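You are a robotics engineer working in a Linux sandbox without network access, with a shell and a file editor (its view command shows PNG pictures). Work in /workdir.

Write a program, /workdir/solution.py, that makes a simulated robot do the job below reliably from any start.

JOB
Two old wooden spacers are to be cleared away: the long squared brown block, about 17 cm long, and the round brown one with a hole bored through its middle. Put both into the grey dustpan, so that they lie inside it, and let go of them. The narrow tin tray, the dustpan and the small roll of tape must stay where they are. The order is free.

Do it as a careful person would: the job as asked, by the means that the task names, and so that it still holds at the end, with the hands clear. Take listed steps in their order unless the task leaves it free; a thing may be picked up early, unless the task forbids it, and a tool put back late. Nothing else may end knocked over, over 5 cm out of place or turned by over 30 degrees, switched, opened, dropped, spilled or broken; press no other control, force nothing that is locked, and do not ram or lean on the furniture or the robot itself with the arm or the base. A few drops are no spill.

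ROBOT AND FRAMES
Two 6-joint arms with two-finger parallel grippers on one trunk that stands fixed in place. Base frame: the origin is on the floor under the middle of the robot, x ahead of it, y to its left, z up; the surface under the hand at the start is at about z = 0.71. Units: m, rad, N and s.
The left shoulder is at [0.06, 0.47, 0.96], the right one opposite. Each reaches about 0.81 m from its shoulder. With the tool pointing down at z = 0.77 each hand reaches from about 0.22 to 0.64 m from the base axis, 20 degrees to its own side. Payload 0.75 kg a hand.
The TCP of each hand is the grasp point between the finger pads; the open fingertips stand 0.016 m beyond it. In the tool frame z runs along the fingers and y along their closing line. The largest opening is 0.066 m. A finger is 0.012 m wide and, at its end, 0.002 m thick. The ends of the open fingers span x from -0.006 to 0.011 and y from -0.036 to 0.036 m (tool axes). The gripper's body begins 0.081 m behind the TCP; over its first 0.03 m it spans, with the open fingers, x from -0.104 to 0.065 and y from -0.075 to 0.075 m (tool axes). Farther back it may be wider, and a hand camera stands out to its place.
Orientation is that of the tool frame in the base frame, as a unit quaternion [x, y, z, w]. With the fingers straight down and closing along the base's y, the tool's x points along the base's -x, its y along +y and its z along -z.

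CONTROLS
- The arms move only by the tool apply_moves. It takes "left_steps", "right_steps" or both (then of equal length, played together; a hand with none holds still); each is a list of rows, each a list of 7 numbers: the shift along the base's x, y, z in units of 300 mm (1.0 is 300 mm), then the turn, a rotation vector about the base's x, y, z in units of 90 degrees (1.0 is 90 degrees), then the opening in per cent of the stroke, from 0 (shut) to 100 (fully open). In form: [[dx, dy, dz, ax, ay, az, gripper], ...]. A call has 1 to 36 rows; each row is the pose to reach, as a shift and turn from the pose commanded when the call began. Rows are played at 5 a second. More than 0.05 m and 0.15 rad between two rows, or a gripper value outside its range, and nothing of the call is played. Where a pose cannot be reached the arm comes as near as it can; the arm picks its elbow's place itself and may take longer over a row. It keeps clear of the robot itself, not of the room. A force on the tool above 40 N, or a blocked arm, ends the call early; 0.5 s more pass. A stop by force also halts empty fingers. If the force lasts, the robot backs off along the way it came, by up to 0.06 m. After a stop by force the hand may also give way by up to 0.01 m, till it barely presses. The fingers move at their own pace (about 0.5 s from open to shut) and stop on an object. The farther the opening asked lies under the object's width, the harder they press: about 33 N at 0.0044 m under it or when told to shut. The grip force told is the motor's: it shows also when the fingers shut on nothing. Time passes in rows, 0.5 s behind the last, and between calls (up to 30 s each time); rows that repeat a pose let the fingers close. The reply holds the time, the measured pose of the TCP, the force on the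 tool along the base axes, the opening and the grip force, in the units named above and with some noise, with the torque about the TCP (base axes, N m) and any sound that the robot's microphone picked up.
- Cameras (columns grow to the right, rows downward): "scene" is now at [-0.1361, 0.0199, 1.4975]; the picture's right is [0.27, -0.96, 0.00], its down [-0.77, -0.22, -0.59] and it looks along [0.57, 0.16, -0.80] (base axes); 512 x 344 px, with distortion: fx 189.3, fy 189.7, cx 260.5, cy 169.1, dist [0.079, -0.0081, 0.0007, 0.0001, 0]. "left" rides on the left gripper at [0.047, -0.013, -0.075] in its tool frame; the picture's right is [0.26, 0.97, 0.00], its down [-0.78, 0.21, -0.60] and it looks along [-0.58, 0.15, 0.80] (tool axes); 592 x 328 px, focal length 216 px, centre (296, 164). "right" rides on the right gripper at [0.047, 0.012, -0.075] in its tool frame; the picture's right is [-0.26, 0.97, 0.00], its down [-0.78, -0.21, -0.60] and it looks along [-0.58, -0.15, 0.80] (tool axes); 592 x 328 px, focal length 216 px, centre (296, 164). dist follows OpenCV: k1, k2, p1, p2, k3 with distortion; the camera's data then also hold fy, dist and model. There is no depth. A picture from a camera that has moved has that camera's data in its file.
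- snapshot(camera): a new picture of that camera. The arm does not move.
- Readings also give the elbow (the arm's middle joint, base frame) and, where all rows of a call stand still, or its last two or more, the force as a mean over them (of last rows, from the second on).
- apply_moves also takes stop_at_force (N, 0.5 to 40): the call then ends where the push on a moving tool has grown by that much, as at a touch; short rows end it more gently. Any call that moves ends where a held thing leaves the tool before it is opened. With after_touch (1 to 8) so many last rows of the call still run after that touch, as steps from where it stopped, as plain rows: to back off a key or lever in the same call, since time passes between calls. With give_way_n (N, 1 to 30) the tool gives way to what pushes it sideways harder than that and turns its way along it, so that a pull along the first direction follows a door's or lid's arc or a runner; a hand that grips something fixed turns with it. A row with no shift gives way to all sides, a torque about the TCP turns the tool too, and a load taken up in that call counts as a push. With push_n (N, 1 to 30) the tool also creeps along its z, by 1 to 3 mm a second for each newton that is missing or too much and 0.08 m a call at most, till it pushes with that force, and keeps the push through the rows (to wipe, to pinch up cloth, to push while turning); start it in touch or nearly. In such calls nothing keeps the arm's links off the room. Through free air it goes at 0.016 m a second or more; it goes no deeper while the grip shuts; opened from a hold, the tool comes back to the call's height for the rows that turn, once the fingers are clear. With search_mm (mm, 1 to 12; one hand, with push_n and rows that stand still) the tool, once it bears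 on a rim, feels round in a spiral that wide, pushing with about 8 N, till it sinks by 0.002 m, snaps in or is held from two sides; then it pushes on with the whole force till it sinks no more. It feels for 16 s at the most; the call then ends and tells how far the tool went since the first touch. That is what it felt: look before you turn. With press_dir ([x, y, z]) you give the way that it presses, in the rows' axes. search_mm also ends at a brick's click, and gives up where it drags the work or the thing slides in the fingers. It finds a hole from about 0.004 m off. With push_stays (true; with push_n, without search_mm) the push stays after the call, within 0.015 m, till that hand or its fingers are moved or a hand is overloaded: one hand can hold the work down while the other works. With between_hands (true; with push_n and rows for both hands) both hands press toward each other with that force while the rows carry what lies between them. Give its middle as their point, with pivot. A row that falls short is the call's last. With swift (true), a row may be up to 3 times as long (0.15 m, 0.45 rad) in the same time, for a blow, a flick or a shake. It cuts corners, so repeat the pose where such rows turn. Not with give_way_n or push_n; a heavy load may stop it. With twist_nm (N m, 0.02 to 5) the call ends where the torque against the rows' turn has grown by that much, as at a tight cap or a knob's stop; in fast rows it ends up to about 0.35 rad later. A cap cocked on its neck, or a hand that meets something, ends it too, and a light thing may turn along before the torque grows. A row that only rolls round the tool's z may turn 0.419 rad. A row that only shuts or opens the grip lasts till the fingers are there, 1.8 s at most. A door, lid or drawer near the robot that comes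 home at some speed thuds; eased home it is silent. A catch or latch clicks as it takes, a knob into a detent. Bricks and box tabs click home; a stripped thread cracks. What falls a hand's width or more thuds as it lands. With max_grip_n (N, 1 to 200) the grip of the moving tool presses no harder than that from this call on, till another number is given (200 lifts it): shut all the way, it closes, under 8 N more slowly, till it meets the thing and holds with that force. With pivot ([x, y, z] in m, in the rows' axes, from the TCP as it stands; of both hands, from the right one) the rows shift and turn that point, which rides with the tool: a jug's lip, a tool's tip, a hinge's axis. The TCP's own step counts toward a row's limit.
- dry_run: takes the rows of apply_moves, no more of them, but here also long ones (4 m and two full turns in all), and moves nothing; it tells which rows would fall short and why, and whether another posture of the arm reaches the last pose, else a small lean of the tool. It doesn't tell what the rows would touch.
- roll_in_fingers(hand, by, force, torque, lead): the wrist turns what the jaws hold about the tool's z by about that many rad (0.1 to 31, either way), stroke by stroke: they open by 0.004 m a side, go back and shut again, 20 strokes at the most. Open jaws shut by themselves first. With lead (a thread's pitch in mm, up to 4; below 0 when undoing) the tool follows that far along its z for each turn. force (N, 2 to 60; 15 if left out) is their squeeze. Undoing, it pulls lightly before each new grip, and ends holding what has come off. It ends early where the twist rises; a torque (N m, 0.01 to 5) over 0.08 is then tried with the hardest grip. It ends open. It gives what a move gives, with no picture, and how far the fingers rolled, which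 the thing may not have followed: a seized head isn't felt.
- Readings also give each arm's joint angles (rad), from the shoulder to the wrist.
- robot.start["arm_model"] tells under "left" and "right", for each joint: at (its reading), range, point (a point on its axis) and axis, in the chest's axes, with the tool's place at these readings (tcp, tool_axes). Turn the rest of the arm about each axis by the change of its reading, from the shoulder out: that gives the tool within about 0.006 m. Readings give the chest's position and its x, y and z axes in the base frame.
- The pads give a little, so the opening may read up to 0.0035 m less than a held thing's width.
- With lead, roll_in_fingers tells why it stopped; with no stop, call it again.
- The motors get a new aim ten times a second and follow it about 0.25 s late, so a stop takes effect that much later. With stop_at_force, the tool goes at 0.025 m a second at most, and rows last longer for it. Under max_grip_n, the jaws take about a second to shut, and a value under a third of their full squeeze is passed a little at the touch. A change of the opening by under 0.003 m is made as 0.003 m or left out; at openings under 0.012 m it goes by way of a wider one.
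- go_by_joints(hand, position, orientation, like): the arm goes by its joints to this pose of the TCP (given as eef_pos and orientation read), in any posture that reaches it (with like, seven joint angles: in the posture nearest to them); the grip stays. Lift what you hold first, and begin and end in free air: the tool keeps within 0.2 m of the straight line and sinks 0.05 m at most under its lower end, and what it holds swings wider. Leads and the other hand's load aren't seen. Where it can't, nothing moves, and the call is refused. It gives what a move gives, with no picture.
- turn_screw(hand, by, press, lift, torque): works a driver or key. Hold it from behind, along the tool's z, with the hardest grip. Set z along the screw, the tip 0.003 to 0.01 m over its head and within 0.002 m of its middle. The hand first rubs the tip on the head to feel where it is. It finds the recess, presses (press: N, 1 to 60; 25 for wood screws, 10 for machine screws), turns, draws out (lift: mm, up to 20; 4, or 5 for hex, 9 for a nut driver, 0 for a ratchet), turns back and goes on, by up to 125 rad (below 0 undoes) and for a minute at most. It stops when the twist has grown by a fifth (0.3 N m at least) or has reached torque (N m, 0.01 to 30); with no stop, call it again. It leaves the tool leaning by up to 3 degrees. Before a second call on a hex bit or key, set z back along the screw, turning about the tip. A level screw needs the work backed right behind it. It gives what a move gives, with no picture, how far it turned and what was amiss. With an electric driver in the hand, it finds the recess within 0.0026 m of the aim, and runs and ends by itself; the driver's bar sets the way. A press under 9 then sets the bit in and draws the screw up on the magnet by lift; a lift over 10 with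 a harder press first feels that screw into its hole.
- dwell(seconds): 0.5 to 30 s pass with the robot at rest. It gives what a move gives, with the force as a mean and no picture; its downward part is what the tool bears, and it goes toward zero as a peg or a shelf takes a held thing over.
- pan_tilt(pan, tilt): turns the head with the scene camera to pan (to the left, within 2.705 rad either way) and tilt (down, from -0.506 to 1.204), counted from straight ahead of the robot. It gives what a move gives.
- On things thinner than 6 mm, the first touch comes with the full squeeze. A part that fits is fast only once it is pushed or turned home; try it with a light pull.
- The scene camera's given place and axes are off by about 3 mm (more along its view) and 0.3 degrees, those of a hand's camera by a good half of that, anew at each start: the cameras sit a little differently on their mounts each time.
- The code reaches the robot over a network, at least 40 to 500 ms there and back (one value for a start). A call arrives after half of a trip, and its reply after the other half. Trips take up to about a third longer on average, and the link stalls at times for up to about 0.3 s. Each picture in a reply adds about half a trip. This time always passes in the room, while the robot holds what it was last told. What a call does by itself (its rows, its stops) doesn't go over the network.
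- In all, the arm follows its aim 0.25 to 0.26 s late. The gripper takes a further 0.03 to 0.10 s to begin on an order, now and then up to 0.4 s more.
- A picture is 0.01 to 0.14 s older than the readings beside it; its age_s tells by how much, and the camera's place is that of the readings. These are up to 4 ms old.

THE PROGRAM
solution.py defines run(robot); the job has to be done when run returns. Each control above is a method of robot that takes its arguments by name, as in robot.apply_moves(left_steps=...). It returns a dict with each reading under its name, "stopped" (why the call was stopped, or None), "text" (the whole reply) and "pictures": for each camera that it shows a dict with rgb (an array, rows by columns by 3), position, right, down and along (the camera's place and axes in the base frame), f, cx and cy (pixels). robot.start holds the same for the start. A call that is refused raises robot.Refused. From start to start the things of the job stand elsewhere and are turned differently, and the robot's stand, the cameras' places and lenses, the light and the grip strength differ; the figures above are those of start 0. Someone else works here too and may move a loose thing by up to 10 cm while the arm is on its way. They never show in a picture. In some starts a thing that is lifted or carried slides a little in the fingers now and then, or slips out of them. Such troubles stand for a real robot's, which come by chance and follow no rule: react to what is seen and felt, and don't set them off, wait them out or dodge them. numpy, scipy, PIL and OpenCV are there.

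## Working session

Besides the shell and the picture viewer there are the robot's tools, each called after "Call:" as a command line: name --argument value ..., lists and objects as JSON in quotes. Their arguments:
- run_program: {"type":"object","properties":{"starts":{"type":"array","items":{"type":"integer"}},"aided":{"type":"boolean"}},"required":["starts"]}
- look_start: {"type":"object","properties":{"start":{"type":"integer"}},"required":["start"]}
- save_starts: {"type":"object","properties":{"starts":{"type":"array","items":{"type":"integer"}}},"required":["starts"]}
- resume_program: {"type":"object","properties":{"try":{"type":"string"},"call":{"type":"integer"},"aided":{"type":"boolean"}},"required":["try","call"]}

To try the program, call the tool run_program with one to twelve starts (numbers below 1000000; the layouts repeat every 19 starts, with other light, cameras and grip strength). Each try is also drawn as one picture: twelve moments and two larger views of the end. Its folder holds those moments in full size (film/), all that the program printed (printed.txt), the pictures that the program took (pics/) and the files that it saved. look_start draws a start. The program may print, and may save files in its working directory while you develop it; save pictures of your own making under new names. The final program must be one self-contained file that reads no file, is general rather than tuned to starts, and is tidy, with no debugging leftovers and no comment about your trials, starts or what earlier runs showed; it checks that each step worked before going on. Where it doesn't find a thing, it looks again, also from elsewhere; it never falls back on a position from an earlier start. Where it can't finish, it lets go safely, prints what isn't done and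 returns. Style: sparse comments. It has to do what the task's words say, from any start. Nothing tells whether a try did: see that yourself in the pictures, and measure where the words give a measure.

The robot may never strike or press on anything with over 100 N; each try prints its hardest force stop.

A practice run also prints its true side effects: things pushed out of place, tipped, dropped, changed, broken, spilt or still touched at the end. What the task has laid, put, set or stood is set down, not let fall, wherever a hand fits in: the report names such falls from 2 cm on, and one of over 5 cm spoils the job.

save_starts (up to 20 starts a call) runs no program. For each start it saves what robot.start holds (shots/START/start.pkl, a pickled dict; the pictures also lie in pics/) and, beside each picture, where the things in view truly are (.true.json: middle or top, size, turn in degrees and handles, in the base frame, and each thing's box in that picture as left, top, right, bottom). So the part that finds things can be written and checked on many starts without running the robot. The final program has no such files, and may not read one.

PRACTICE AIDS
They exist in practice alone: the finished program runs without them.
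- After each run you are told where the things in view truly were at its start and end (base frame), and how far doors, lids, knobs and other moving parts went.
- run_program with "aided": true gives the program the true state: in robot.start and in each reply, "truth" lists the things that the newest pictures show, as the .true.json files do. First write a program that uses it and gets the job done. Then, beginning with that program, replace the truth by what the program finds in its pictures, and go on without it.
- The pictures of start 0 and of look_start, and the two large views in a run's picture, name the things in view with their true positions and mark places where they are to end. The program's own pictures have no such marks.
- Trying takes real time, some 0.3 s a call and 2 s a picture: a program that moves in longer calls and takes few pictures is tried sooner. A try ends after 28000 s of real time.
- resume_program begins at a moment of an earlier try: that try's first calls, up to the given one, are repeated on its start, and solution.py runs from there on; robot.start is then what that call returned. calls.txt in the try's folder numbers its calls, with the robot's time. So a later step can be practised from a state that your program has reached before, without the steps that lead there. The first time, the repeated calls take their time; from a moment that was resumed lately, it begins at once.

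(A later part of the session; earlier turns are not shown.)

```bash
cd /workdir; cat src/b_vision.py
```

```text
# ---------------------------------------------------------------- seeing

@dataclass
class Shape:
    """A convex outline, and inner lines that are dark on their left as seen from above."""
    corners: np.ndarray
    cue: tuple
    lines: list = field(default_factory=list)


# A cue weighs the steps in warmth and in lightness that are met on leaving a thing.
WOOD_CUE, PAN_CUE, DARK_CUE = (-7.0, 0.0), (10.0, 0.8), (0.0, 3.5)
PAN_SHAPE = Shape(np.array([(x, y, z) for y in (-PAN_HALF, PAN_HALF) for x, z in (
    (PAN_BACK, 0), (PAN_BACK, PAN_H), (PAN_KINK, PAN_H), (PAN_WALL_END, 0.004), (PAN_FRONT, 0))]), PAN_CUE,
    [np.array([(PAN_LIP, 0.11, 0.005), (PAN_LIP, -0.11, 0.005)])])


@dataclass
class Form:
    """A wooden thing in one of the ways it can lie, about its middle."""
    name: str
    size: np.ndarray
    shape: Shape
    face: np.ndarray
    skin: np.ndarray
    yaws: np.ndarray
    width: float


def block_form(width, height):
    size = np.array([BLOCK[0], width, height])
    face = grid(np.linspace(-0.07, 0.07, 9), np.array([-0.25, 0.25]) * width, [height / 2])
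    skin = grid(np.linspace(-0.5, 0.5, 13), (-0.5, 0.5), (-0.4, 0.3)) * size
    return Form("block", size, Shape(box(size), WOOD_CUE), face, skin, np.radians(np.arange(0, 180, 12)), width)


def wheel_form():
    rings = [circle(radius, side * height / 2) for side in (-1, 1)
             for radius, height in ((WHEEL_FACE_R, WHEEL_H), (WHEEL_R, WHEEL_BAND))]
    hole = circle(HOLE_R, WHEEL_H / 2, 32)[np.r_[:32, 0]]
    return Form("wheel", np.array([2 * WHEEL_R, 2 * WHEEL_R, WHEEL_H]), Shape(np.vstack(rings), WOOD_CUE, [hole]),
                circle(0.04, WHEEL_H / 2, 16), circle(WHEEL_R, -WHEEL_BAND / 2, 32), np.zeros(1), 0.043)


FORMS = {"block": [block_form(BLOCK[1], BLOCK[2]), block_form(BLOCK[2], BLOCK[1])], "wheel": [wheel_form()]}


def finger_points(opening, side):
    """Corners of one finger in the tool frame."""
    sections = ((0.016, 0.006, 0.002), (-0.035, 0.021, 0.026), (-0.048, 0.03, 0.026), (-0.06, 0.025, 0.026))
    return np.array([(x, side * (opening / 2 + y), z) for z, half, thick in sections
                     for x in (-half, half) for y in (0, thick)])


class View:
    """A picture with its camera. Its channels: three of colour, warmth, lightness, validity."""

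    def __init__(self, picture):
        self.eye = np.array(picture["position"], float)
        self.axes = np.array([picture[k] for k in ("right", "down", "along")], float)
        self.focal = np.array([picture["f"], picture.get("fy", picture["f"])])
        self.centre = np.array([picture["cx"], picture["cy"]]) - 0.5
        self.dist = picture.get("dist")
        self.rgb = cv2.GaussianBlur(picture["rgb"].astype(np.float32), (0, 0), 0.7)
        r, g, b = cv2.split(self.rgb)
        grey = (r + g + b) / 3
        self.colour = np.dstack([grey, 2 * (r - g), 2 * (g - b)])
        self.tone = np.dstack([np.log((r + 10) / (b + 10)), np.log(grey + 10), np.ones_like(grey)])

    def project(self, points):
        c = (points - self.eye) @ self.axes.T
        xy = c[..., :2] / np.maximum(c[..., 2:], 0.005)
        if self.dist is not None:
            k1, k2, p1, p2, k3 = self.dist
            x, y = xy[..., :1], xy[..., 1:]
            r2 = np.minimum(x * x + y * y, 4.0)
            xy = xy * (1 + r2 * (k1 + r2 * (k2 + r2 * k3)) + 2 * (p1 * y + p2 * x)) + r2 * [p2, p1]
        return xy * self.focal + self.centre

    def sample(self, uv):
        flat = np.clip(uv.reshape(-1, 2), -9, 9999).astype(np.float32)
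        padded = np.resize(flat, (len(flat) // 1024 + 1, 1024, 2))
        values = np.dstack([cv2.remap(part, padded, None, cv2.INTER_LINEAR) for part in (self.colour, self.tone)])
        return values.reshape(-1, 6)[:len(flat)].reshape(uv.shape[:-1] + (6,))

    def at(self, points):
        return self.sample(self.project(points))

    def hide(self, points, margin):
        hull = cv2.convexHull(np.clip(self.project(points), -9999, 9999).round().astype(np.int32))
        mask = np.zeros(self.tone.shape[:2], np.uint8)
        cv2.fillConvexPoly(mask, hull, 1)
        cv2.polylines(mask, [hull], True, 1, 2 * margin + 1)
        self.tone[mask > 0, 2] = 0


def outline(view, shape, pose, spacing=0.005):
    """Points of the shape's lines in its own frame, their outward normals in the picture, their cues."""
    order = cv2.convexHull(view.project(pose(shape.corners)).astype(np.float32),
                           clockwise=True, returnPoints=False)[:, 0]
    curves = [(shape.corners[np.r_[order, order[0]]], shape.cue)]
    if (view.eye - pose.p) @ pose.R[:, 2] > 0.05:
        curves += [(line, DARK_CUE) for line in shape.lines]
    points, tangents, cues = [], [], []
    for curve, cue in curves:
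        for a, b in zip(curve, curve[1:]):
            count = max(1, round(np.linalg.norm(b - a) / spacing))
            points += [a + (b - a) * (k + 0.5) / count for k in range(count)]
            tangents += [unit(b - a)] * count
            cues += [cue] * count
    points = np.array(points)
    along = unit(view.project(pose(points + 0.001 * np.array(tangents))) - view.project(pose(points)))
    return points, along[:, ::-1] * [-1, 1], np.array(cues)


def contrast(inner, outer, cues):
    """How well two sides of a line agree with its cue, from -1 to 1, and where both are visible."""
    seen = np.minimum(inner[..., 5], outer[..., 5]) > 0.99
    return np.clip(((outer - inner)[..., 3:5] * cues).sum(-1), -1, 1) * seen, seen


def find_edges(view, uv, normals, cues, span):
    """For each point: how far along its normal the edge lies, how clear it is, and whether it is in view."""
    k = np.arange(-span - 3, span + 4)
    profile = view.sample(uv[:, None] + k[:, None] * normals[:, None])
    step, seen = contrast(profile[:, :-6], profile[:, 6:], cues[:, None])
    slope = np.linalg.norm(profile[:, 4:-2, :3] - profile[:, 2:-4, :3], axis=-1)
    response = np.sqrt(slope) * np.maximum(step, 0) * np.exp(-0.5 * (k[3:-3] / span) ** 2)
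    best = np.clip(response.argmax(1), 1, 2 * span - 1)
    rows = np.arange(len(uv))
    left, peak, right = (slope[rows, best + d] for d in (-1, 0, 1))
    fraction = np.clip(0.5 * (right - left) / np.maximum(2 * peak - left - right, 1e-3), -1, 1)
    return best - span + fraction, np.maximum(step[rows, best], 0), seen[:, span]


@dataclass
class Fit:
    pose: Pose
    quality: float
    seen: float


def fit(view, shape, pose, slack, spans, prior=None, pivot=None, tolerance=1.5):
    """Moves the shape onto the picture's edges. slack: how far it may shift and turn about pivot from the prior."""
    prior, slack = prior or pose, np.array(slack, float)
    lever = Pose(np.zeros(3) if pivot is None else prior.inv()(pivot), np.eye(3))
    prior, state = prior @ lever, pose @ lever
    for span in spans:
        points, normals, cues = outline(view, shape, state @ lever.inv())
        points = points - lever.p
        uv = view.project(state(points))
        offsets, clarity, seen = find_edges(view, uv, normals, cues, span)
        goal = dot(uv, normals) + offsets
        scale = max(span / 3, tolerance * 0.7)
        for _ in range(4):
            miss, *nudged = (dot(view.project(state.moved(e[:3], e[3:])(points)), normals) - goal
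                             for e in np.eye(7, 6, -1) * 1e-4)
            J = (np.array(nudged) - miss).T * 1e4
            weight = clarity * seen / (1 + (miss / scale) ** 2) / (2.5 * scale) ** 2
            step = -np.linalg.solve(J.T * weight @ J + np.diag(slack ** -2),
                                    J.T @ (weight * miss) + np.concatenate(prior.to(state)) / slack ** 2)
            state = state.moved(step[:3], step[3:])
    good = seen & (clarity > 0.4) & (np.abs(miss) < tolerance)
    return Fit(state @ lever.inv(), good.sum() / max(seen.sum(), 1), seen.mean())


def best_shift(view, shape, pose, shifts, gap):
    """The shifted pose whose outline has the best contrast, gap pixels to either side."""
    points, normals, cues = outline(view, shape, pose, 0.008)
    uv = view.project(pose(points) + shifts[:, None])
    score, seen = contrast(view.sample(uv - gap * normals), view.sample(uv + gap * normals), cues)
    score = score.sum(1) / np.maximum(seen.sum(1), 0.4 * len(points))
    return score.max(), pose.moved(shifts[score.argmax()])


FLAT_SLACK = (0.03, 0.03, 1e-4, 1e-4, 1e-4, 0.2)


class TopView:
    """The work area as the head camera shows it from straight above."""
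    CELL = 0.005
    XS, YS = np.arange(0.1, 0.95, CELL), np.arange(-0.8, 0.8, CELL)

    def __init__(self, view):
        self.view = view
        self.xy = grid(self.XS, self.YS).reshape(len(self.XS), len(self.YS), 2)
        self.ground = self.layer(BENCH)
        middle = (np.abs(self.xy - [0.45, 0.0]) < [0.17, 0.4]).all(-1) & (self.ground[..., 5] > 0.99)
        tones = self.ground[middle][:, 3:5]
        tones = tones[tones[:, 1] > np.percentile(tones[:, 1], 40)]
        self.warmth, self.light = np.percentile(tones[:, 0], 65), np.median(tones[:, 1])

    def layer(self, z):
        return self.view.at(np.dstack([self.xy, np.full(self.xy.shape[:2], z)]))

    def wood(self, data):
        return np.minimum(np.clip((data[..., 3] - self.warmth - 0.05) / 0.1, 0, 1),
                          np.clip((self.light - data[..., 4] - 0.15) / 0.15, 0, 1)) * data[..., 5]

    def mean_over(self, values, yaw, xs, half_width):
        """For each cell: the mean over a rectangle of a frame that stands there."""
        a = np.arange(-44, 45) * self.CELL
        local = grid(a, a, [0]) @ turn(UP * yaw)
        kernel = ((local[:, 0] > xs[0]) & (local[:, 0] < xs[1]) & (np.abs(local[:, 1]) < half_width))
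        return cv2.filter2D(values, -1, (kernel / kernel.sum()).reshape(89, 89).astype(np.float32))

    def find_pan(self):
        dark = np.clip((self.light - self.ground[..., 4] - 0.25) / 0.3, 0, 1) * self.ground[..., 5]
        cool = np.clip((self.warmth - self.ground[..., 3]) / 0.08, 0, 1) * self.ground[..., 5]
        cool = np.maximum(cool, self.wood(self.ground)).astype(np.float32)
        dark = dark.astype(np.float32)
        yaws = np.radians(np.arange(0, 360, 6))
        scores = np.array([
            self.mean_over(dark, yaw, (PAN_LIP + 0.006, PAN_FRONT - 0.006), 0.11)
            - 0.5 * self.mean_over(dark, yaw, (PAN_LIP - 0.04, PAN_LIP - 0.006), 0.11)
            - 0.5 * self.mean_over(dark, yaw, (PAN_FRONT + 0.006, PAN_FRONT + 0.025), 0.11)
            + self.mean_over(cool, yaw, (PAN_BACK, PAN_FRONT), 0.11) for yaw in yaws])
        fits = []
        for _ in range(6):
            k, i, j = np.unravel_index(scores.argmax(), scores.shape)
            start = Pose.level(*self.xy[i, j], BENCH, yaws[k])
            found = fit(self.view, PAN_SHAPE, start, FLAT_SLACK, (5, 4, 3, 2, 2), tolerance=1.0)
            fits.append((found.quality + 0.3 * scores[k, i, j], found))
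            scores[np.arange(k - 3, k + 4) % len(yaws), max(i - 8, 0):i + 9, max(j - 8, 0):j + 9] = -1
        best = max(fits, key=lambda f: f[0])[1]
        return best if best.quality > 0.45 and best.seen > 0.7 else None

    def find_wood(self, forms):
        """The best fit among the given forms of a thing, as (form, fit)."""
        woody = self.wood(self.layer(BENCH + 0.035))[::2, ::2] > 0.6
        cells = self.xy[::2, ::2][woody]
        cells = cells[(cells[:, 0] > 0.18) & (cells[:, 0] < 0.8)]
        tiles = np.floor(cells / 0.15)
        starts = []
        for tile in np.unique(tiles, axis=0):
            spots = cells[(tiles == tile).all(1)]
            middle = spots.mean(0)
            shifts = np.pad(spots - middle, ((0, 0), (0, 1)))
            for form in forms:
                poses = [Pose.level(*middle, BENCH + form.size[2] / 2 + 0.002, yaw) for yaw in form.yaws]
                starts.append((*max((best_shift(self.view, form.shape, pose, shifts, 2.5) for pose in poses),
                                    key=lambda s: s[0]), form))
        best = (0.0, None, None)
        for _, pose, form in sorted(starts, key=lambda s: -s[0])[:6]:
            found = fit(self.view, form.shape, pose, FLAT_SLACK, (4, 3, 2, 2), tolerance=1.0)
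            found.quality *= self.wood(self.view.at(found.pose(form.face))).mean() * (1 if form is forms[0] else 0.7)
            best = max(best, (found.quality, form, found), key=lambda b: b[0])
        return best[1:] if best[0] > 0.45 else None

    def bare(self, radius):
        """Places with nothing but bench within the radius."""
        tone = cv2.GaussianBlur(self.ground[..., 3:], (0, 0), 1.0)
        plain = (np.abs(tone[..., 1] - self.light) < 0.35) & (np.abs(tone[..., 0] - self.warmth) < 0.12)
        room = cv2.distanceTransform((plain & (tone[..., 2] > 0.99)).astype(np.uint8), cv2.DIST_L2, 5)
        return self.xy[::2, ::2][room[::2, ::2] * self.CELL > radius]
```

```bash
cd /workdir; cat src/d_plan.py; cat dev.py; cat t4.py; cat t1.py
```

```text
def over(value, limit, scale):
    return (np.maximum(value - limit, 0) / scale) ** 2


def posture_cost(hand, p, R):
    reach, q = posture(hand, p, R)
    twist, bend, roll = np.abs(q[..., 3]), q[..., 4], np.abs(q[..., 5])
    cost = (over(reach, 0.54, 0.035) + over(0.26, reach, 0.04) + over(0.7, bend, 0.3)
            + over(twist, 0.5, 0.8) + over(roll, 1.2, 2.0))
    nearest = (R[..., 0, :] @ gripper_points(MAX_OPENING).T).min(-1) + p[..., 0]
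    allowed = (reach < MAX_REACH) & (bend > 0.25) & (bend < 2.05) & (roll < 2.85) & (nearest > ROBOT_FRONT)
    return np.where(allowed, cost, np.inf)


def route(hand, start, goal, load=np.zeros((0, 3))):
    """Poses from start to goal that turn the way the wrist can go and keep the load off the robot."""
    short = wrap(np.arctan2(*goal.R[1::-1, 1]) - np.arctan2(*start.R[1::-1, 1]))
    options = []
    for swing in (short, short - np.copysign(2 * np.pi, short)):
        rest = rotvec(turn(-UP * swing) @ goal.R @ start.R.T)
        count = 2 + int(max(np.linalg.norm(goal.p - start.p) / 0.024, (abs(swing) + np.linalg.norm(rest)) / 0.085))
        t = np.linspace(0, 1, count + 1)[:, None]
        t = t * t * (3 - 2 * t)
        R = turn(t * UP * swing) @ turn(t * rest) @ start.R
        sway = R[:, :, 2] - (1 - t) * start.R[:, 2] - t * goal.R[:, 2]
        p = (1 - t) * start.p + t * goal.p + HAND_LENGTH * sway * [1, 1, 0]
        nearest = (R[:, 0] @ np.r_[gripper_points(MAX_OPENING), load].T).min(1) + p[:, 0]
        p[:, 0] += np.maximum(min(ROBOT_FRONT, nearest[0], nearest[-1]) - nearest, 0)
        jump = np.abs(np.diff(posture(hand, p, R)[1][:, 5])).max()
        options.append((jump > np.pi, [Pose(*pose) for pose in zip(p[1:], R[1:])]))
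    return min(options, key=lambda option: option[0])[1]


# ---------------------------------------------------------------- planning

@dataclass
class Thing:
    form: Form
    pose: Pose

    def distance(self, points):
        q = np.abs(self.pose.inv()(points))
        if self.form.name == "wheel":
            return np.maximum(np.hypot(q[..., 0], q[..., 1]) - WHEEL_R, q[..., 2] - WHEEL_H / 2)
        return (q - self.form.size / 2).max(-1)


@dataclass
class Pan:
    pose: Pose

    def distance(self, points):
        x, y, z = np.moveaxis(self.pose.inv()(points), -1, 0)
        y = np.abs(y)
        height = np.interp(x, (PAN_KINK, PAN_WALL_END), (PAN_H, 0.004))
        side = np.max([y - PAN_HALF, PAN_HALF - PAN_SHEET - y, PAN_BACK - x, x - PAN_WALL_END, z - height], 0)
        back = np.max([y - PAN_HALF, PAN_BACK - x, x - PAN_BACK - PAN_TEETH, z - PAN_H], 0)
        handle = np.max([y - 0.013, PAN_HANDLE - x, x - PAN_BACK, z - PAN_HANDLE_H], 0)
        return np.min([side, back, handle], 0)

    def holds(self, thing):
        local = self.pose.inv() @ thing.pose
        x, y, _ = local(thing.form.shape.corners).T
        return (x.min() > PAN_BACK - 0.006 and x.max() < PAN_FRONT and np.abs(y).max() < PAN_HALF + 0.004
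                and local.p[0] < PAN_LIP - 0.035)


@dataclass
class Grip:
    """The tool in the frame of the thing, and the opening for getting on and off."""
    tool: Pose
    opening: float
    cost: float


def grips(form):
    wheel = form.name == "wheel"
    found = []
    for degrees in range(-24, 25, 6) if wheel else range(-30, 31, 10):
        tilt = np.radians(degrees)
        R = turn([0, -tilt, 0]) @ DOWN
        depth = min(0.028, form.size[2] - 0.009) - (0.004 * abs(degrees) / 24 if wheel else 0)
        for offset in (-0.04, 0.04) if wheel else (-0.02, -0.01, 0.0, 0.01, 0.02):
            x, y = (1.09 * depth * np.tan(tilt), offset) if wheel else (offset + 0.4 * depth * np.tan(tilt), 0)
            tool = Pose(np.array([x, y, form.size[2] / 2 - depth]) - FINGERTIP * R[:, 2], R)
            cost = (degrees / 17) ** 2 if wheel else (degrees / 25) ** 2 + (offset / 0.022) ** 2
            found.append(Grip(tool, min(form.width + (0.023 if wheel else 0.017), MAX_OPENING), cost))
    return found


def risk(obstacles, points):
    gap = np.min([obstacle.distance(points).min(-1) for obstacle in obstacles], 0)
    return np.where(gap > -0.002, 10 * np.exp(-gap / 0.005), np.inf)


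def carried(p, R, points):
    return p[:, None] + points @ R.transpose(0, 2, 1)


def turns(form):
    return np.radians(np.arange(0, 360, 10 if form.name == "wheel" else 180))


def plan_pick(hand, thing, grip, obstacles):
    """The cheapest way of laying the grip on the thing: its cost, and the thing's pose turned to suit."""
    R = thing.pose.R @ turn(turns(thing.form)[:, None] * UP)
    p, tool_R = thing.pose.p + R @ grip.tool.p, R @ grip.tool.R
    cost = np.max([posture_cost(hand, p + shift, tool_R) for shift in (0, UP * CARRY, -0.07 * tool_R[..., 2])], 0)
    cost += np.minimum(risk(obstacles, carried(p, tool_R, gripper_points(grip.opening))), 20)
    return cost.min(), Pose(thing.pose.p, R[cost.argmin()])


class Spots:
    """Places for a thing in a frame on the bench, each in every turn, level or leaning for reach."""

    def __init__(self, form, frame, places, obstacles, in_pan):
        self.form, self.frame, self.obstacles, self.in_pan = form, frame, obstacles, in_pan
        self.slide = frame.R[:, 0] * (0.012 if in_pan and form.name == "block" else 0.0)
        self.floor = BENCH + (PAN_SHEET if in_pan else 0.0)
        p = frame(np.c_[places[:, :2], np.full(len(places), form.size[2] / 2 + PAN_SHEET)])
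        R = frame.R @ turn(places[:, 2:] * UP)
        cost = risk(obstacles, carried(p + self.slide, R, form.skin))
        if in_pan:
            cost += over(frame.inv()(carried(p, R, form.skin))[..., 0].max(1), PAN_LIP - 0.01, 0.025)
        keep = np.isfinite(cost)
        spins = turn(turns(form)[:, None] * UP)
        self.p, self.cost = np.repeat(p[keep], len(spins), 0), np.repeat(cost[keep], len(spins))
        self.R = (R[keep, None] @ spins).reshape(-1, 3, 3)
        self.leaning = {hand: self.lean(hand) for hand in HANDS}

    def lean(self, hand):
        axes = [unit(np.cross(self.p - SHOULDERS[hand], UP))]
        if self.form.name == "block":
            axes.append(self.R[..., 0] * np.sign(dot(self.R[..., 0], axes[0]))[:, None])
        leans = [(axes[0], 0)] + list(itertools.product(axes, (4, 8, 12)))
        R = np.concatenate([turn(axis * np.radians(degrees)) @ self.R for axis, degrees in leans])
        height = (R[:, 2] @ self.form.shape.corners.T).max(1)
        p = np.c_[np.tile(self.p[:, :2], (len(leans), 1)), self.floor + height]
        cost = np.concatenate([self.cost + (degrees / 9) ** 2 for _, degrees in leans])
        return p, R, cost + over(height, self.form.size[2] / 2, 0.012)

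    def best(self, hand, grip, near=None):
        """The cheapest place for a thing held so: its cost and the thing's pose there."""
        p, R, cost = self.leaning[hand]
        tool_p, tool_R = p + R @ grip.tool.p, R @ grip.tool.R
        cost = cost + np.maximum(posture_cost(hand, tool_p, tool_R),
                                 posture_cost(hand, tool_p + self.slide + UP * CARRY, tool_R))
        if near is not None:
            cost += 0.5 * (3 - dot(tool_R, near.R).sum(-1))
        good = np.argsort(cost)[:400]
        cost = cost[good] + risk(self.obstacles, carried(tool_p[good], tool_R[good], gripper_points(grip.opening)))
        if not np.isfinite(cost).any():
            return np.inf, None
        return cost.min(), Pose(p[good[cost.argmin()]], R[good[cost.argmin()]])


def pan_spots(form, pan, others, side=0):
    if form.name == "wheel":
        places = grid(np.arange(0.038, 0.085, 0.007), np.arange(-0.042, 0.043, 0.006), [0])
    else:
        x = PAN_BACK + PAN_TEETH + 0.004 + BLOCK[0] / 2
        ys = np.array([0.074, 0.08] if side else [0.062, 0.068, 0.074, 0.08, 0.086]) - (form.width - BLOCK[1]) / 3
        places = grid([x], side * ys if side else np.r_[ys, -ys], np.radians([-5, 0, 5]))
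    return Spots(form, pan.pose, places, [pan] + others, True)


@dataclass
class Move:
    cost: float
    hand: str = None
    thing: Thing = None
    grip: Grip = None
    spots: Spots = None
    goal: Pose = None


def plan_move(thing, spots, hands=HANDS):
    best = Move(np.inf)
    for hand, grip in itertools.product(hands, sorted(grips(thing.form), key=lambda g: g.cost)):
        cost, pose = plan_pick(hand, thing, grip, spots.obstacles)
        if cost + grip.cost < best.cost:
            more, goal = spots.best(hand, grip)
            if cost + grip.cost + more < best.cost:
                best = Move(cost + grip.cost + more, hand, Thing(thing.form, pose), grip, spots, goal)
    return best


def plan_delivery(thing, spots, bare):
    """The next move of a thing: into the pan, or to where the other hand can take it on."""
    best = plan_move(thing, spots)
    if best.cost < RELAY_COST or not len(bare):
        return best
    farthest = np.max([np.linalg.norm(bare - s[:2], axis=1) for s in SHOULDERS.values()], 0)
    p = np.c_[bare, np.full(len(bare), BENCH + 0.003)]
    inside = (np.abs(spots.frame.inv()(p)[:, :2] - [0.064, 0]) < [0.19, 0.2]).all(1)
    room = np.min([obstacle.distance(p) for obstacle in spots.obstacles], 0) - thing.form.size[0] / 2
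    cost = np.where(inside | (room < 0.02), np.inf, over(farthest, 0.5, 0.04) + over(0.05, room, 0.025))
    if np.isinf(cost.min()):
        return best
    places = grid(*bare[cost.argmin(), :, None], thing.form.yaws)
    halfway = Spots(thing.form, Pose.level(0, 0, BENCH), places, spots.obstacles, False)
    for giver, taker in (HANDS, HANDS[::-1]):
        first = plan_move(thing, halfway, [giver])
        if first.cost + RELAY_COST < best.cost:
            second = plan_move(Thing(thing.form, Pose.level(*first.goal.p, first.goal.yaw)), spots, [taker])
            if first.cost + second.cost + RELAY_COST < best.cost:
                best = replace(first, cost=first.cost + second.cost + RELAY_COST)
    return best


def plan_next(pan, block, wheel, bare):
    """The block goes in first, along a side wall, on the side that suits both things best."""
    def wheel_beside(placed):
        return plan_delivery(wheel, pan_spots(wheel.form, pan, [placed]), bare)

    if pan.holds(wheel):
        move = plan_delivery(block, pan_spots(block.form, pan, [wheel]), bare)
        if move.cost < MAX_COST:
            return move
        return plan_move(wheel, pan_spots(wheel.form, pan, [block], side=1))
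    if pan.holds(block):
        move = wheel_beside(block)
        if move.cost < MAX_COST:
            return move
    options = []
    for side in (-1, 1):
        spots = pan_spots(block.form, pan, [wheel], side)
        move = plan_delivery(block, spots, bare)
        if np.isfinite(move.cost):
            middle = spots.p.mean(0)
            later = wheel_beside(Thing(block.form, Pose.level(*middle, pan.pose.yaw)))
            options.append((move.cost + min(later.cost, 2 * MAX_COST), move))
    return min(options, key=lambda option: option[0])[1] if options else Move(np.inf)

import cv2,numpy as np,pickle,json
from scipy.spatial.transform import Rotation as Rot
def S(s): return pickle.load(open(f'/workdir/shots/{s}/start.pkl','rb'))
def truth(s):
    T={}
    for c in ['scene','left','right']:
        for t in json.load(open(f'/workdir/shots/{s}/pics/000_{c}.true.json'))['things']: T[t['name'].split()[-1]]=t
    return T
def tr(r): return {t['name'].split()[-1]:t for t in r['truth']}
def proj(p,P,pos=None,R=None):
    if R is None: R=np.array([p['right'],p['down'],p['along']])
    if pos is None: pos=p['position']
    c=(np.asarray(P)-pos)@R.T
    x=c[...,0]/c[...,2];y=c[...,1]/c[...,2]
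    if 'dist' in p:
        k1,k2,p1,p2,k3=p['dist'];r2=x*x+y*y;g=1+k1*r2+k2*r2**2+k3*r2**3
        x,y=x*g+2*p1*x*y+p2*(r2+2*x*x),y*g+p1*(r2+2*y*y)+2*p2*x*y
    return np.stack([p['f']*x+p['cx']-.5,p.get('fy',p['f'])*y+p['cy']-.5],-1)
def Rz(a): return Rot.from_euler('z',a,degrees=True).as_matrix()
def tile(ims,n):
    h=max(i.shape[0] for i in ims);w=max(i.shape[1] for i in ims)
    ims=[np.pad(i,((0,h-i.shape[0]),(0,w-i.shape[1]),(0,0))) for i in ims]
    while len(ims)%n: ims.append(ims[0]*0)
    return np.vstack([np.hstack(ims[i:i+n]) for i in range(0,len(ims),n)])
def draw(view,shape,pose,im=None,k=1,col=(0,255,0)):
    import lib
    if im is None: im=cv2.resize(view.rgb[...,::-1].astype('u1'),None,fx=k,fy=k,interpolation=cv2.INTER_CUBIC)
    P,n,c=lib.outline(view,shape,pose)
    uv=view.project(pose(P));ok=view.sample(uv)[:,5]>.99
    for (u,v),o in zip((uv+.5)*k-.5,ok):
        if abs(u)<5000 and abs(v)<5000: cv2.circle(im,(int(round(u)),int(round(v))),1,col if o else (0,0,255),-1)
    return im
def tpose(T,name):
    import lib
    t=T[{'pan':'dustpan','block':'offcut'}.get(name,name)]
    return lib.Pose.level(*t['centre'][:2],0.71 if name=='pan' else t['centre'][2],np.radians(t['yaw']+(90 if name=='block' else 0)))
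from dev import *
from lib import *
import time,sys
np.set_printoptions(precision=3,suppress=True,linewidth=200)
def show(m,pan):
    if m.hand is None: return 'NONE'
    t=m.goal@m.grip.tool;pk=m.thing.pose@m.grip.tool;r,q=posture(m.hand,t.p,t.R);r0,q0=posture(m.hand,pk.p,pk.R);l=pan.pose.inv()@m.goal
    return '%s %s c=%.1f tilt %d off %s lean %.0f reach %.3f>%.3f bend %.1f>%.1f roll %.1f>%.1f at %s'%(m.thing.form.name,m.hand[0],m.cost,round(np.degrees(np.arcsin(m.grip.tool.R[0,2]))),m.grip.tool.p[:2],np.degrees(np.arccos(min(1,m.goal.R[2,2]))),r0,r,q0[4],q[4],q0[5],q[5],l.p[:2] if m.spots.in_pan else 'RELAY %s'%m.goal.p[:2])
if __name__=='__main__':
  for s in range(19):
    T=truth(s);tv=TopView(View(S(s)['pictures']['scene']));bare=tv.bare(0.07)
    pan=Pan(tpose(T,'pan'));th={k:Thing(FORMS[k][0],tpose(T,k)) for k in FORMS};t0=time.time()
    for i in range(4):
        if all(pan.holds(t) for t in th.values()): break
        m=plan_next(pan,th['block'],th['wheel'],bare);print(s,show(m,pan),'%.1fs'%(time.time()-t0))
        if m.hand is None: break
        th[m.thing.form.name]=Thing(m.thing.form,Pose.level(*m.goal.p[:2],0.743,m.goal.yaw))
from dev import *
from lib import *
np.set_printoptions(precision=1,suppress=True,linewidth=200)
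L=pickle.load(open('runs/004_start5/log.pkl','rb'))
out=[]
for i,name in [(6,'wheel'),(8,'wheel'),(12,'wheel'),(16,'pan'),(20,'pan'),(22,'pan'),(25,'block'),(29,'block'),(31,'block'),(37,'pan'),(39,'pan'),(41,'pan')]:
    (h,p),=L[i]['pictures'].items();r=L[i-1]
    v=View(p);tool=Pose(np.array(r[h+'_eef_pos']),Rot.from_quat(r[h+'_orientation']).as_matrix())
    for s in(-1,1): v.hide(tool(finger_points(r[h+'_opening'],s)),5)
    t=tpose(tr(L[i]),name);sh=SHAPES[name]
    a=np.arange(-0.03,0.031,0.003)
    sc,p0=max((best_shift(v,sh,t.moved(0,UP*y),grid(a,a,[0]),5) for y in (-.08,0,.08)),key=lambda x:x[0])
    f=fit(v,sh,p0,[.03,.03,.008,.07,.07,.1 if name!='wheel' else 1e-4],[14,10,7,5,4,4],tolerance=2.5)
    tt=t@f.pose.inv()@tool
    d,w=tool.to(tt)
    print(i,name,'%.2f %.2f %.2f'%(sc,f.quality,f.seen),'true-read',d*1000,np.degrees(w),'in tool',np.degrees(tool.R.T@w))
    out.append(draw(v,sh,f.pose))
cv2.imwrite('pics/a.png',tile(out,3))
```

View /workdir/start0/pics/000_scene.png

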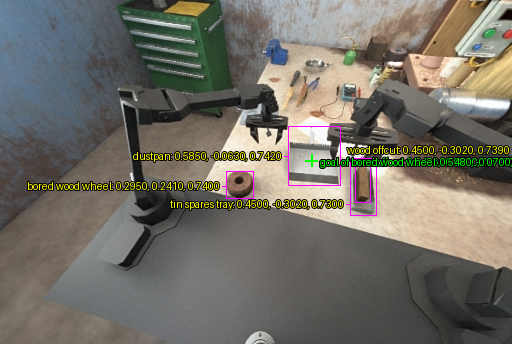

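```bash
cd /workdir; cat solution.py | head -80; ls runs runs/*; cat t3.py
```

```text
"""Puts the long wooden block and the bored wooden wheel into the dustpan."""
import itertools
from dataclasses import dataclass, field, replace

import cv2
import numpy as np
from scipy.spatial import ConvexHull
from scipy.spatial.transform import Rotation

BENCH = 0.71
UP = np.array([0.0, 0.0, 1.0])
HANDS = ("left", "right")

WHEEL_R, WHEEL_FACE_R, HOLE_R, WHEEL_H, WHEEL_BAND = 0.062, 0.055, 0.0216, 0.06, 0.043
BLOCK = np.array([0.17, 0.035, 0.05])
TRAY = np.array([0.27, 0.085, 0.04])

# The dustpan's frame: origin on the bench, x from the handle toward the lip.
PAN_BACK, PAN_KINK, PAN_LIP, PAN_FRONT = -0.043, 0.009, 0.126, 0.1715
PAN_HALF, PAN_H, PAN_SHEET, PAN_TEETH = 0.12, 0.048, 0.003, 0.012
PAN_HANDLE = -0.1715


def turn(vector):
    return Rotation.from_rotvec(vector).as_matrix()


def rotvec(matrix):
    return Rotation.from_matrix(matrix).as_rotvec()


def unit(v):
    return v / np.maximum(np.linalg.norm(v, axis=-1, keepdims=True), 1e-9)


def wrap(angle, period=2 * np.pi):
    return (angle + period / 2) % period - period / 2


def grid(*axes):
    return np.stack(np.meshgrid(*axes, indexing="ij"), -1).reshape(-1, len(axes))


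def circle(radius, z, count=48):
    a = np.arange(count) * 2 * np.pi / count
    return np.c_[radius * np.cos(a), radius * np.sin(a), np.full(count, z)]


@dataclass
class Pose:
    p: np.ndarray
    R: np.ndarray

    @staticmethod
    def level(x, y, z, yaw=0.0):
        return Pose(np.array([x, y, z], float), turn(UP * yaw))

    @property
    def yaw(self):
        return np.arctan2(self.R[1, 0], self.R[0, 0])

    def __call__(self, points):
        return np.asarray(points) @ self.R.T + self.p

    def __matmul__(self, other):
        return Pose(self(other.p), self.R @ other.R)

    def inv(self):
        return Pose(-self.R.T @ self.p, self.R.T)

    def moved(self, shift, spin=(0.0, 0.0, 0.0)):
        return Pose(self.p + shift, turn(spin) @ self.R)

    def to(self, other):
        """The shift and the rotation vector that lead to the other pose."""
        return other.p - self.p, rotvec(other.R @ self.R.T)

import pickle
DOWN=np.diag([-1.,1,-1])
def run(robot):
runs:
002_start1
003_start5
004_start5
005_start3
008_start15

runs/002_start1:
pics

runs/003_start5:
calls.txt
film
film.png
log.pkl
pics
printed.txt
solution.py

runs/004_start5:
calls.txt
film
film.png
log.pkl
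pics
printed.txt
solution.py

runs/005_start3:
calls.txt
film
film.png
log.pkl
pics
printed.txt
solution.py

runs/008_start15:
calls.txt
film
film.png
log.pkl
pics
printed.txt
solution.py
from dev import *
from lib import *
import time
np.set_printoptions(precision=1,suppress=True,linewidth=200)
E={k:[] for k in('pan','block','wheel')};out=[];t0=time.time()
for s in range(57):
    v=View(S(s)['pictures']['scene']);T=truth(s);tv=TopView(v)
    res={'pan':(None,tv.find_pan()),'block':tv.find_wood(FORMS['block']),'wheel':tv.find_wood(FORMS['wheel'])}
    bad=False;im=None
    for k,r in res.items():
        if r is None or r[1] is None: print(s,k,'none');bad=True;continue
        f=r[1];t=tpose(T,k);e=np.r_[(f.pose.p-t.p)[:2]*1000,0 if k=='wheel' else np.degrees(wrap(f.pose.yaw-t.yaw,np.pi if k=='block' else 2*np.pi)),f.quality*100]
        im=draw(v,r[0].shape if r[0] else PAN_SHAPE,f.pose,im,2)
        if abs(e[:2]).max()>15 or abs(e[2])>4 or f.quality<.6 or (k=='block' and r[0].width>.04): print(s,k,e,r[0].width if r[0] else '');bad=True
        if abs(e[:2]).max()<30: E[k].append(e)
    if bad: out.append(cv2.putText((im if im is not None else cv2.resize(v.rgb[...,::-1].astype('u1'),None,fx=2,fy=2))[130:480,230:830].copy(),str(s),(5,20),0,.7,(0,0,255),2))
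for k in E: print(k,len(E[k]),np.mean(E[k],0),np.std(E[k],0),np.abs(E[k]).max(0))
print(time.time()-t0)
if out: cv2.imwrite('pics/a.png',tile(out[:12],3))
```

```bash
cd /workdir; ls runs/004_start5/pics | head -20; head -20 runs/004_start5/calls.txt | cut -c1-250; df -h /workdir | tail -1; sed -n 78,140p solution.py; python3 -c "
import pickle
L=pickle.load(open('runs/004_start5/log.pkl','rb'))
print(L[5]['text']); print(L[5].keys()); print([ (l.get('stopped')) for l in L if l.get('stopped')])"
```

```text
000_left.json
000_left.png
000_right.json
000_right.png
000_scene.json
000_scene.png
005_scene.json
005_scene.png
007_left.json
007_left.png
009_left.json
009_left.png
012_left.json
012_left.png
014_left.json
014_left.png
017_left.json
017_left.png
019_left.json
019_left.png
1 3.0 s apply_moves
2 7.0 s apply_moves
3 8.3 s pan_tilt
4 8.3 s snapshot
5 10.8 s apply_moves
6 10.9 s snapshot
7 12.3 s apply_moves
8 12.4 s snapshot
9 13.8 s apply_moves
10 13.9 s snapshot
11 16.7 s apply_moves
12 16.8 s snapshot
13 18.8 s apply_moves
14 18.9 s snapshot
15 22.7 s apply_moves
16 22.8 s snapshot
17 24.4 s apply_moves
18 24.5 s snapshot
19 27.3 s apply_moves
20 27.4 s snapshot
/dev/vda        252G  1.6G   80G   2% /
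import pickle
DOWN=np.diag([-1.,1,-1])
def run(robot):
    st={'r':robot.start};LOG=[]
    def pose(h): return Pose(np.array(st['r'][h+'_eef_pos']),Rotation.from_quat(st['r'][h+'_orientation']).as_matrix())
    cmd={h:pose(h) for h in HANDS}
    def go(h,t,g=100,step=0.03,hold=2,**kw):
        d,w=cmd[h].to(t)
        n=max(1,int(np.ceil(max(np.linalg.norm(d)/step,np.linalg.norm(w)/0.12))))
        rows=[list(d*k/n/0.3)+list(w*k/n/(np.pi/2))+[g] for k in list(range(1,n+1))+[n]*hold]
        r=st['r']=robot.apply_moves(**{h+'_steps':rows},**kw)
        e=t.to(pose(h))
        print(h,t.p.round(3),'err',(e[0]*1000).round(1),np.degrees(e[1]).round(1),r[h+'_force'],r['stopped'],kw,r['t'])
        LOG.append((h,t.p,t.R,r))
        cmd[h]=pose(h) if r['stopped'] else t
    P=lambda x,y,z:Pose(np.array([x,y,z]),DOWN)
    go('left',P(0.25,0.5,1.0))
    h='right'
    for x,y in ((0.33,-0.2),(0.33,-0.02),(0.33,0.04)):
        go(h,P(x,y,0.86))
        go(h,P(x,y,0.86))
        for z in (0.82,0.80,0.78,0.77,0.76): go(h,P(x,y,z),step=0.01)
        go(h,P(x,y,0.71),step=0.005,hold=0,stop_at_force=8)
        go(h,cmd[h])
        go(h,cmd[h].moved(-0.005*UP))
        go(h,cmd[h].moved(-0.005*UP))
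        go(h,cmd[h].moved(-0.005*UP))
        go(h,P(x,y,0.78))
        go(h,P(x,y,0.86))
    for y in (0.05,0.06,0.07): 
        go(h,P(0.33,y,0.80));go(h,P(0.33,y-.05,0.80))
    pickle.dump(LOG,open('log.pkl','wb'))
t: 10.8
left_eef_pos: [0.2873, 0.3597, 0.901]
left_orientation: [0.002, 1.0, 0.001, 0.001]
left_force: [-10.3, 6.7, 0.3]
left_mean force: [-9.89, 5.59, -0.17]
left_torque: [0.05, 0.42, 0.03]
left_opening: 0.066
left_grasp_force: 0.0
left_joint angles: [0.452, -0.188, 0.0, 2.342, -0.002, 0.988, 0.45]
left_elbow: [0.0619, 0.4689, 1.2659]
right_eef_pos: [0.2484, -0.5499, 1.0073]
right_orientation: [0.001, 1.0, 0.01, 0.001]
right_force: [5.2, -0.3, 4.5]
right_mean force: [5.06, -0.88, 3.61]
right_torque: [0.09, 0.32, -0.03]
right_opening: 0.066
right_grasp_force: 0.0
right_joint angles: [-0.417, -0.497, 0.0, 2.218, 0.017, 1.428, -0.419]
right_elbow: [-0.0229, -0.433, 1.2519]
left joints allow a turn about the tool's z of: [3.491, -2.618]
chest position: [-0.0, -0.0, 0.9601]
chest axes: [[1.0, 0.0, 0.0], [0.0, 1.0, 0.0], [0.0, 0.0, 1.0]]
head pan, tilt: [0.002, 0.902]
dict_keys(['stopped', 'text', 't', 'left_eef_pos', 'left_orientation', 'left_force', 'left_mean force', 'left_torque', 'left_opening', 'left_grasp_force', 'left_joint angles', 'left_elbow', 'right_eef_pos', 'right_orientation', 'right_force', 'right_mean force', 'right_torque', 'right_opening', 'right_grasp_force', 'right_joint angles', 'right_elbow', "left joints allow a turn about the tool's z of", 'chest position', 'chest axes', 'head pan, tilt', 'truth', 'pictures'])
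[]
```

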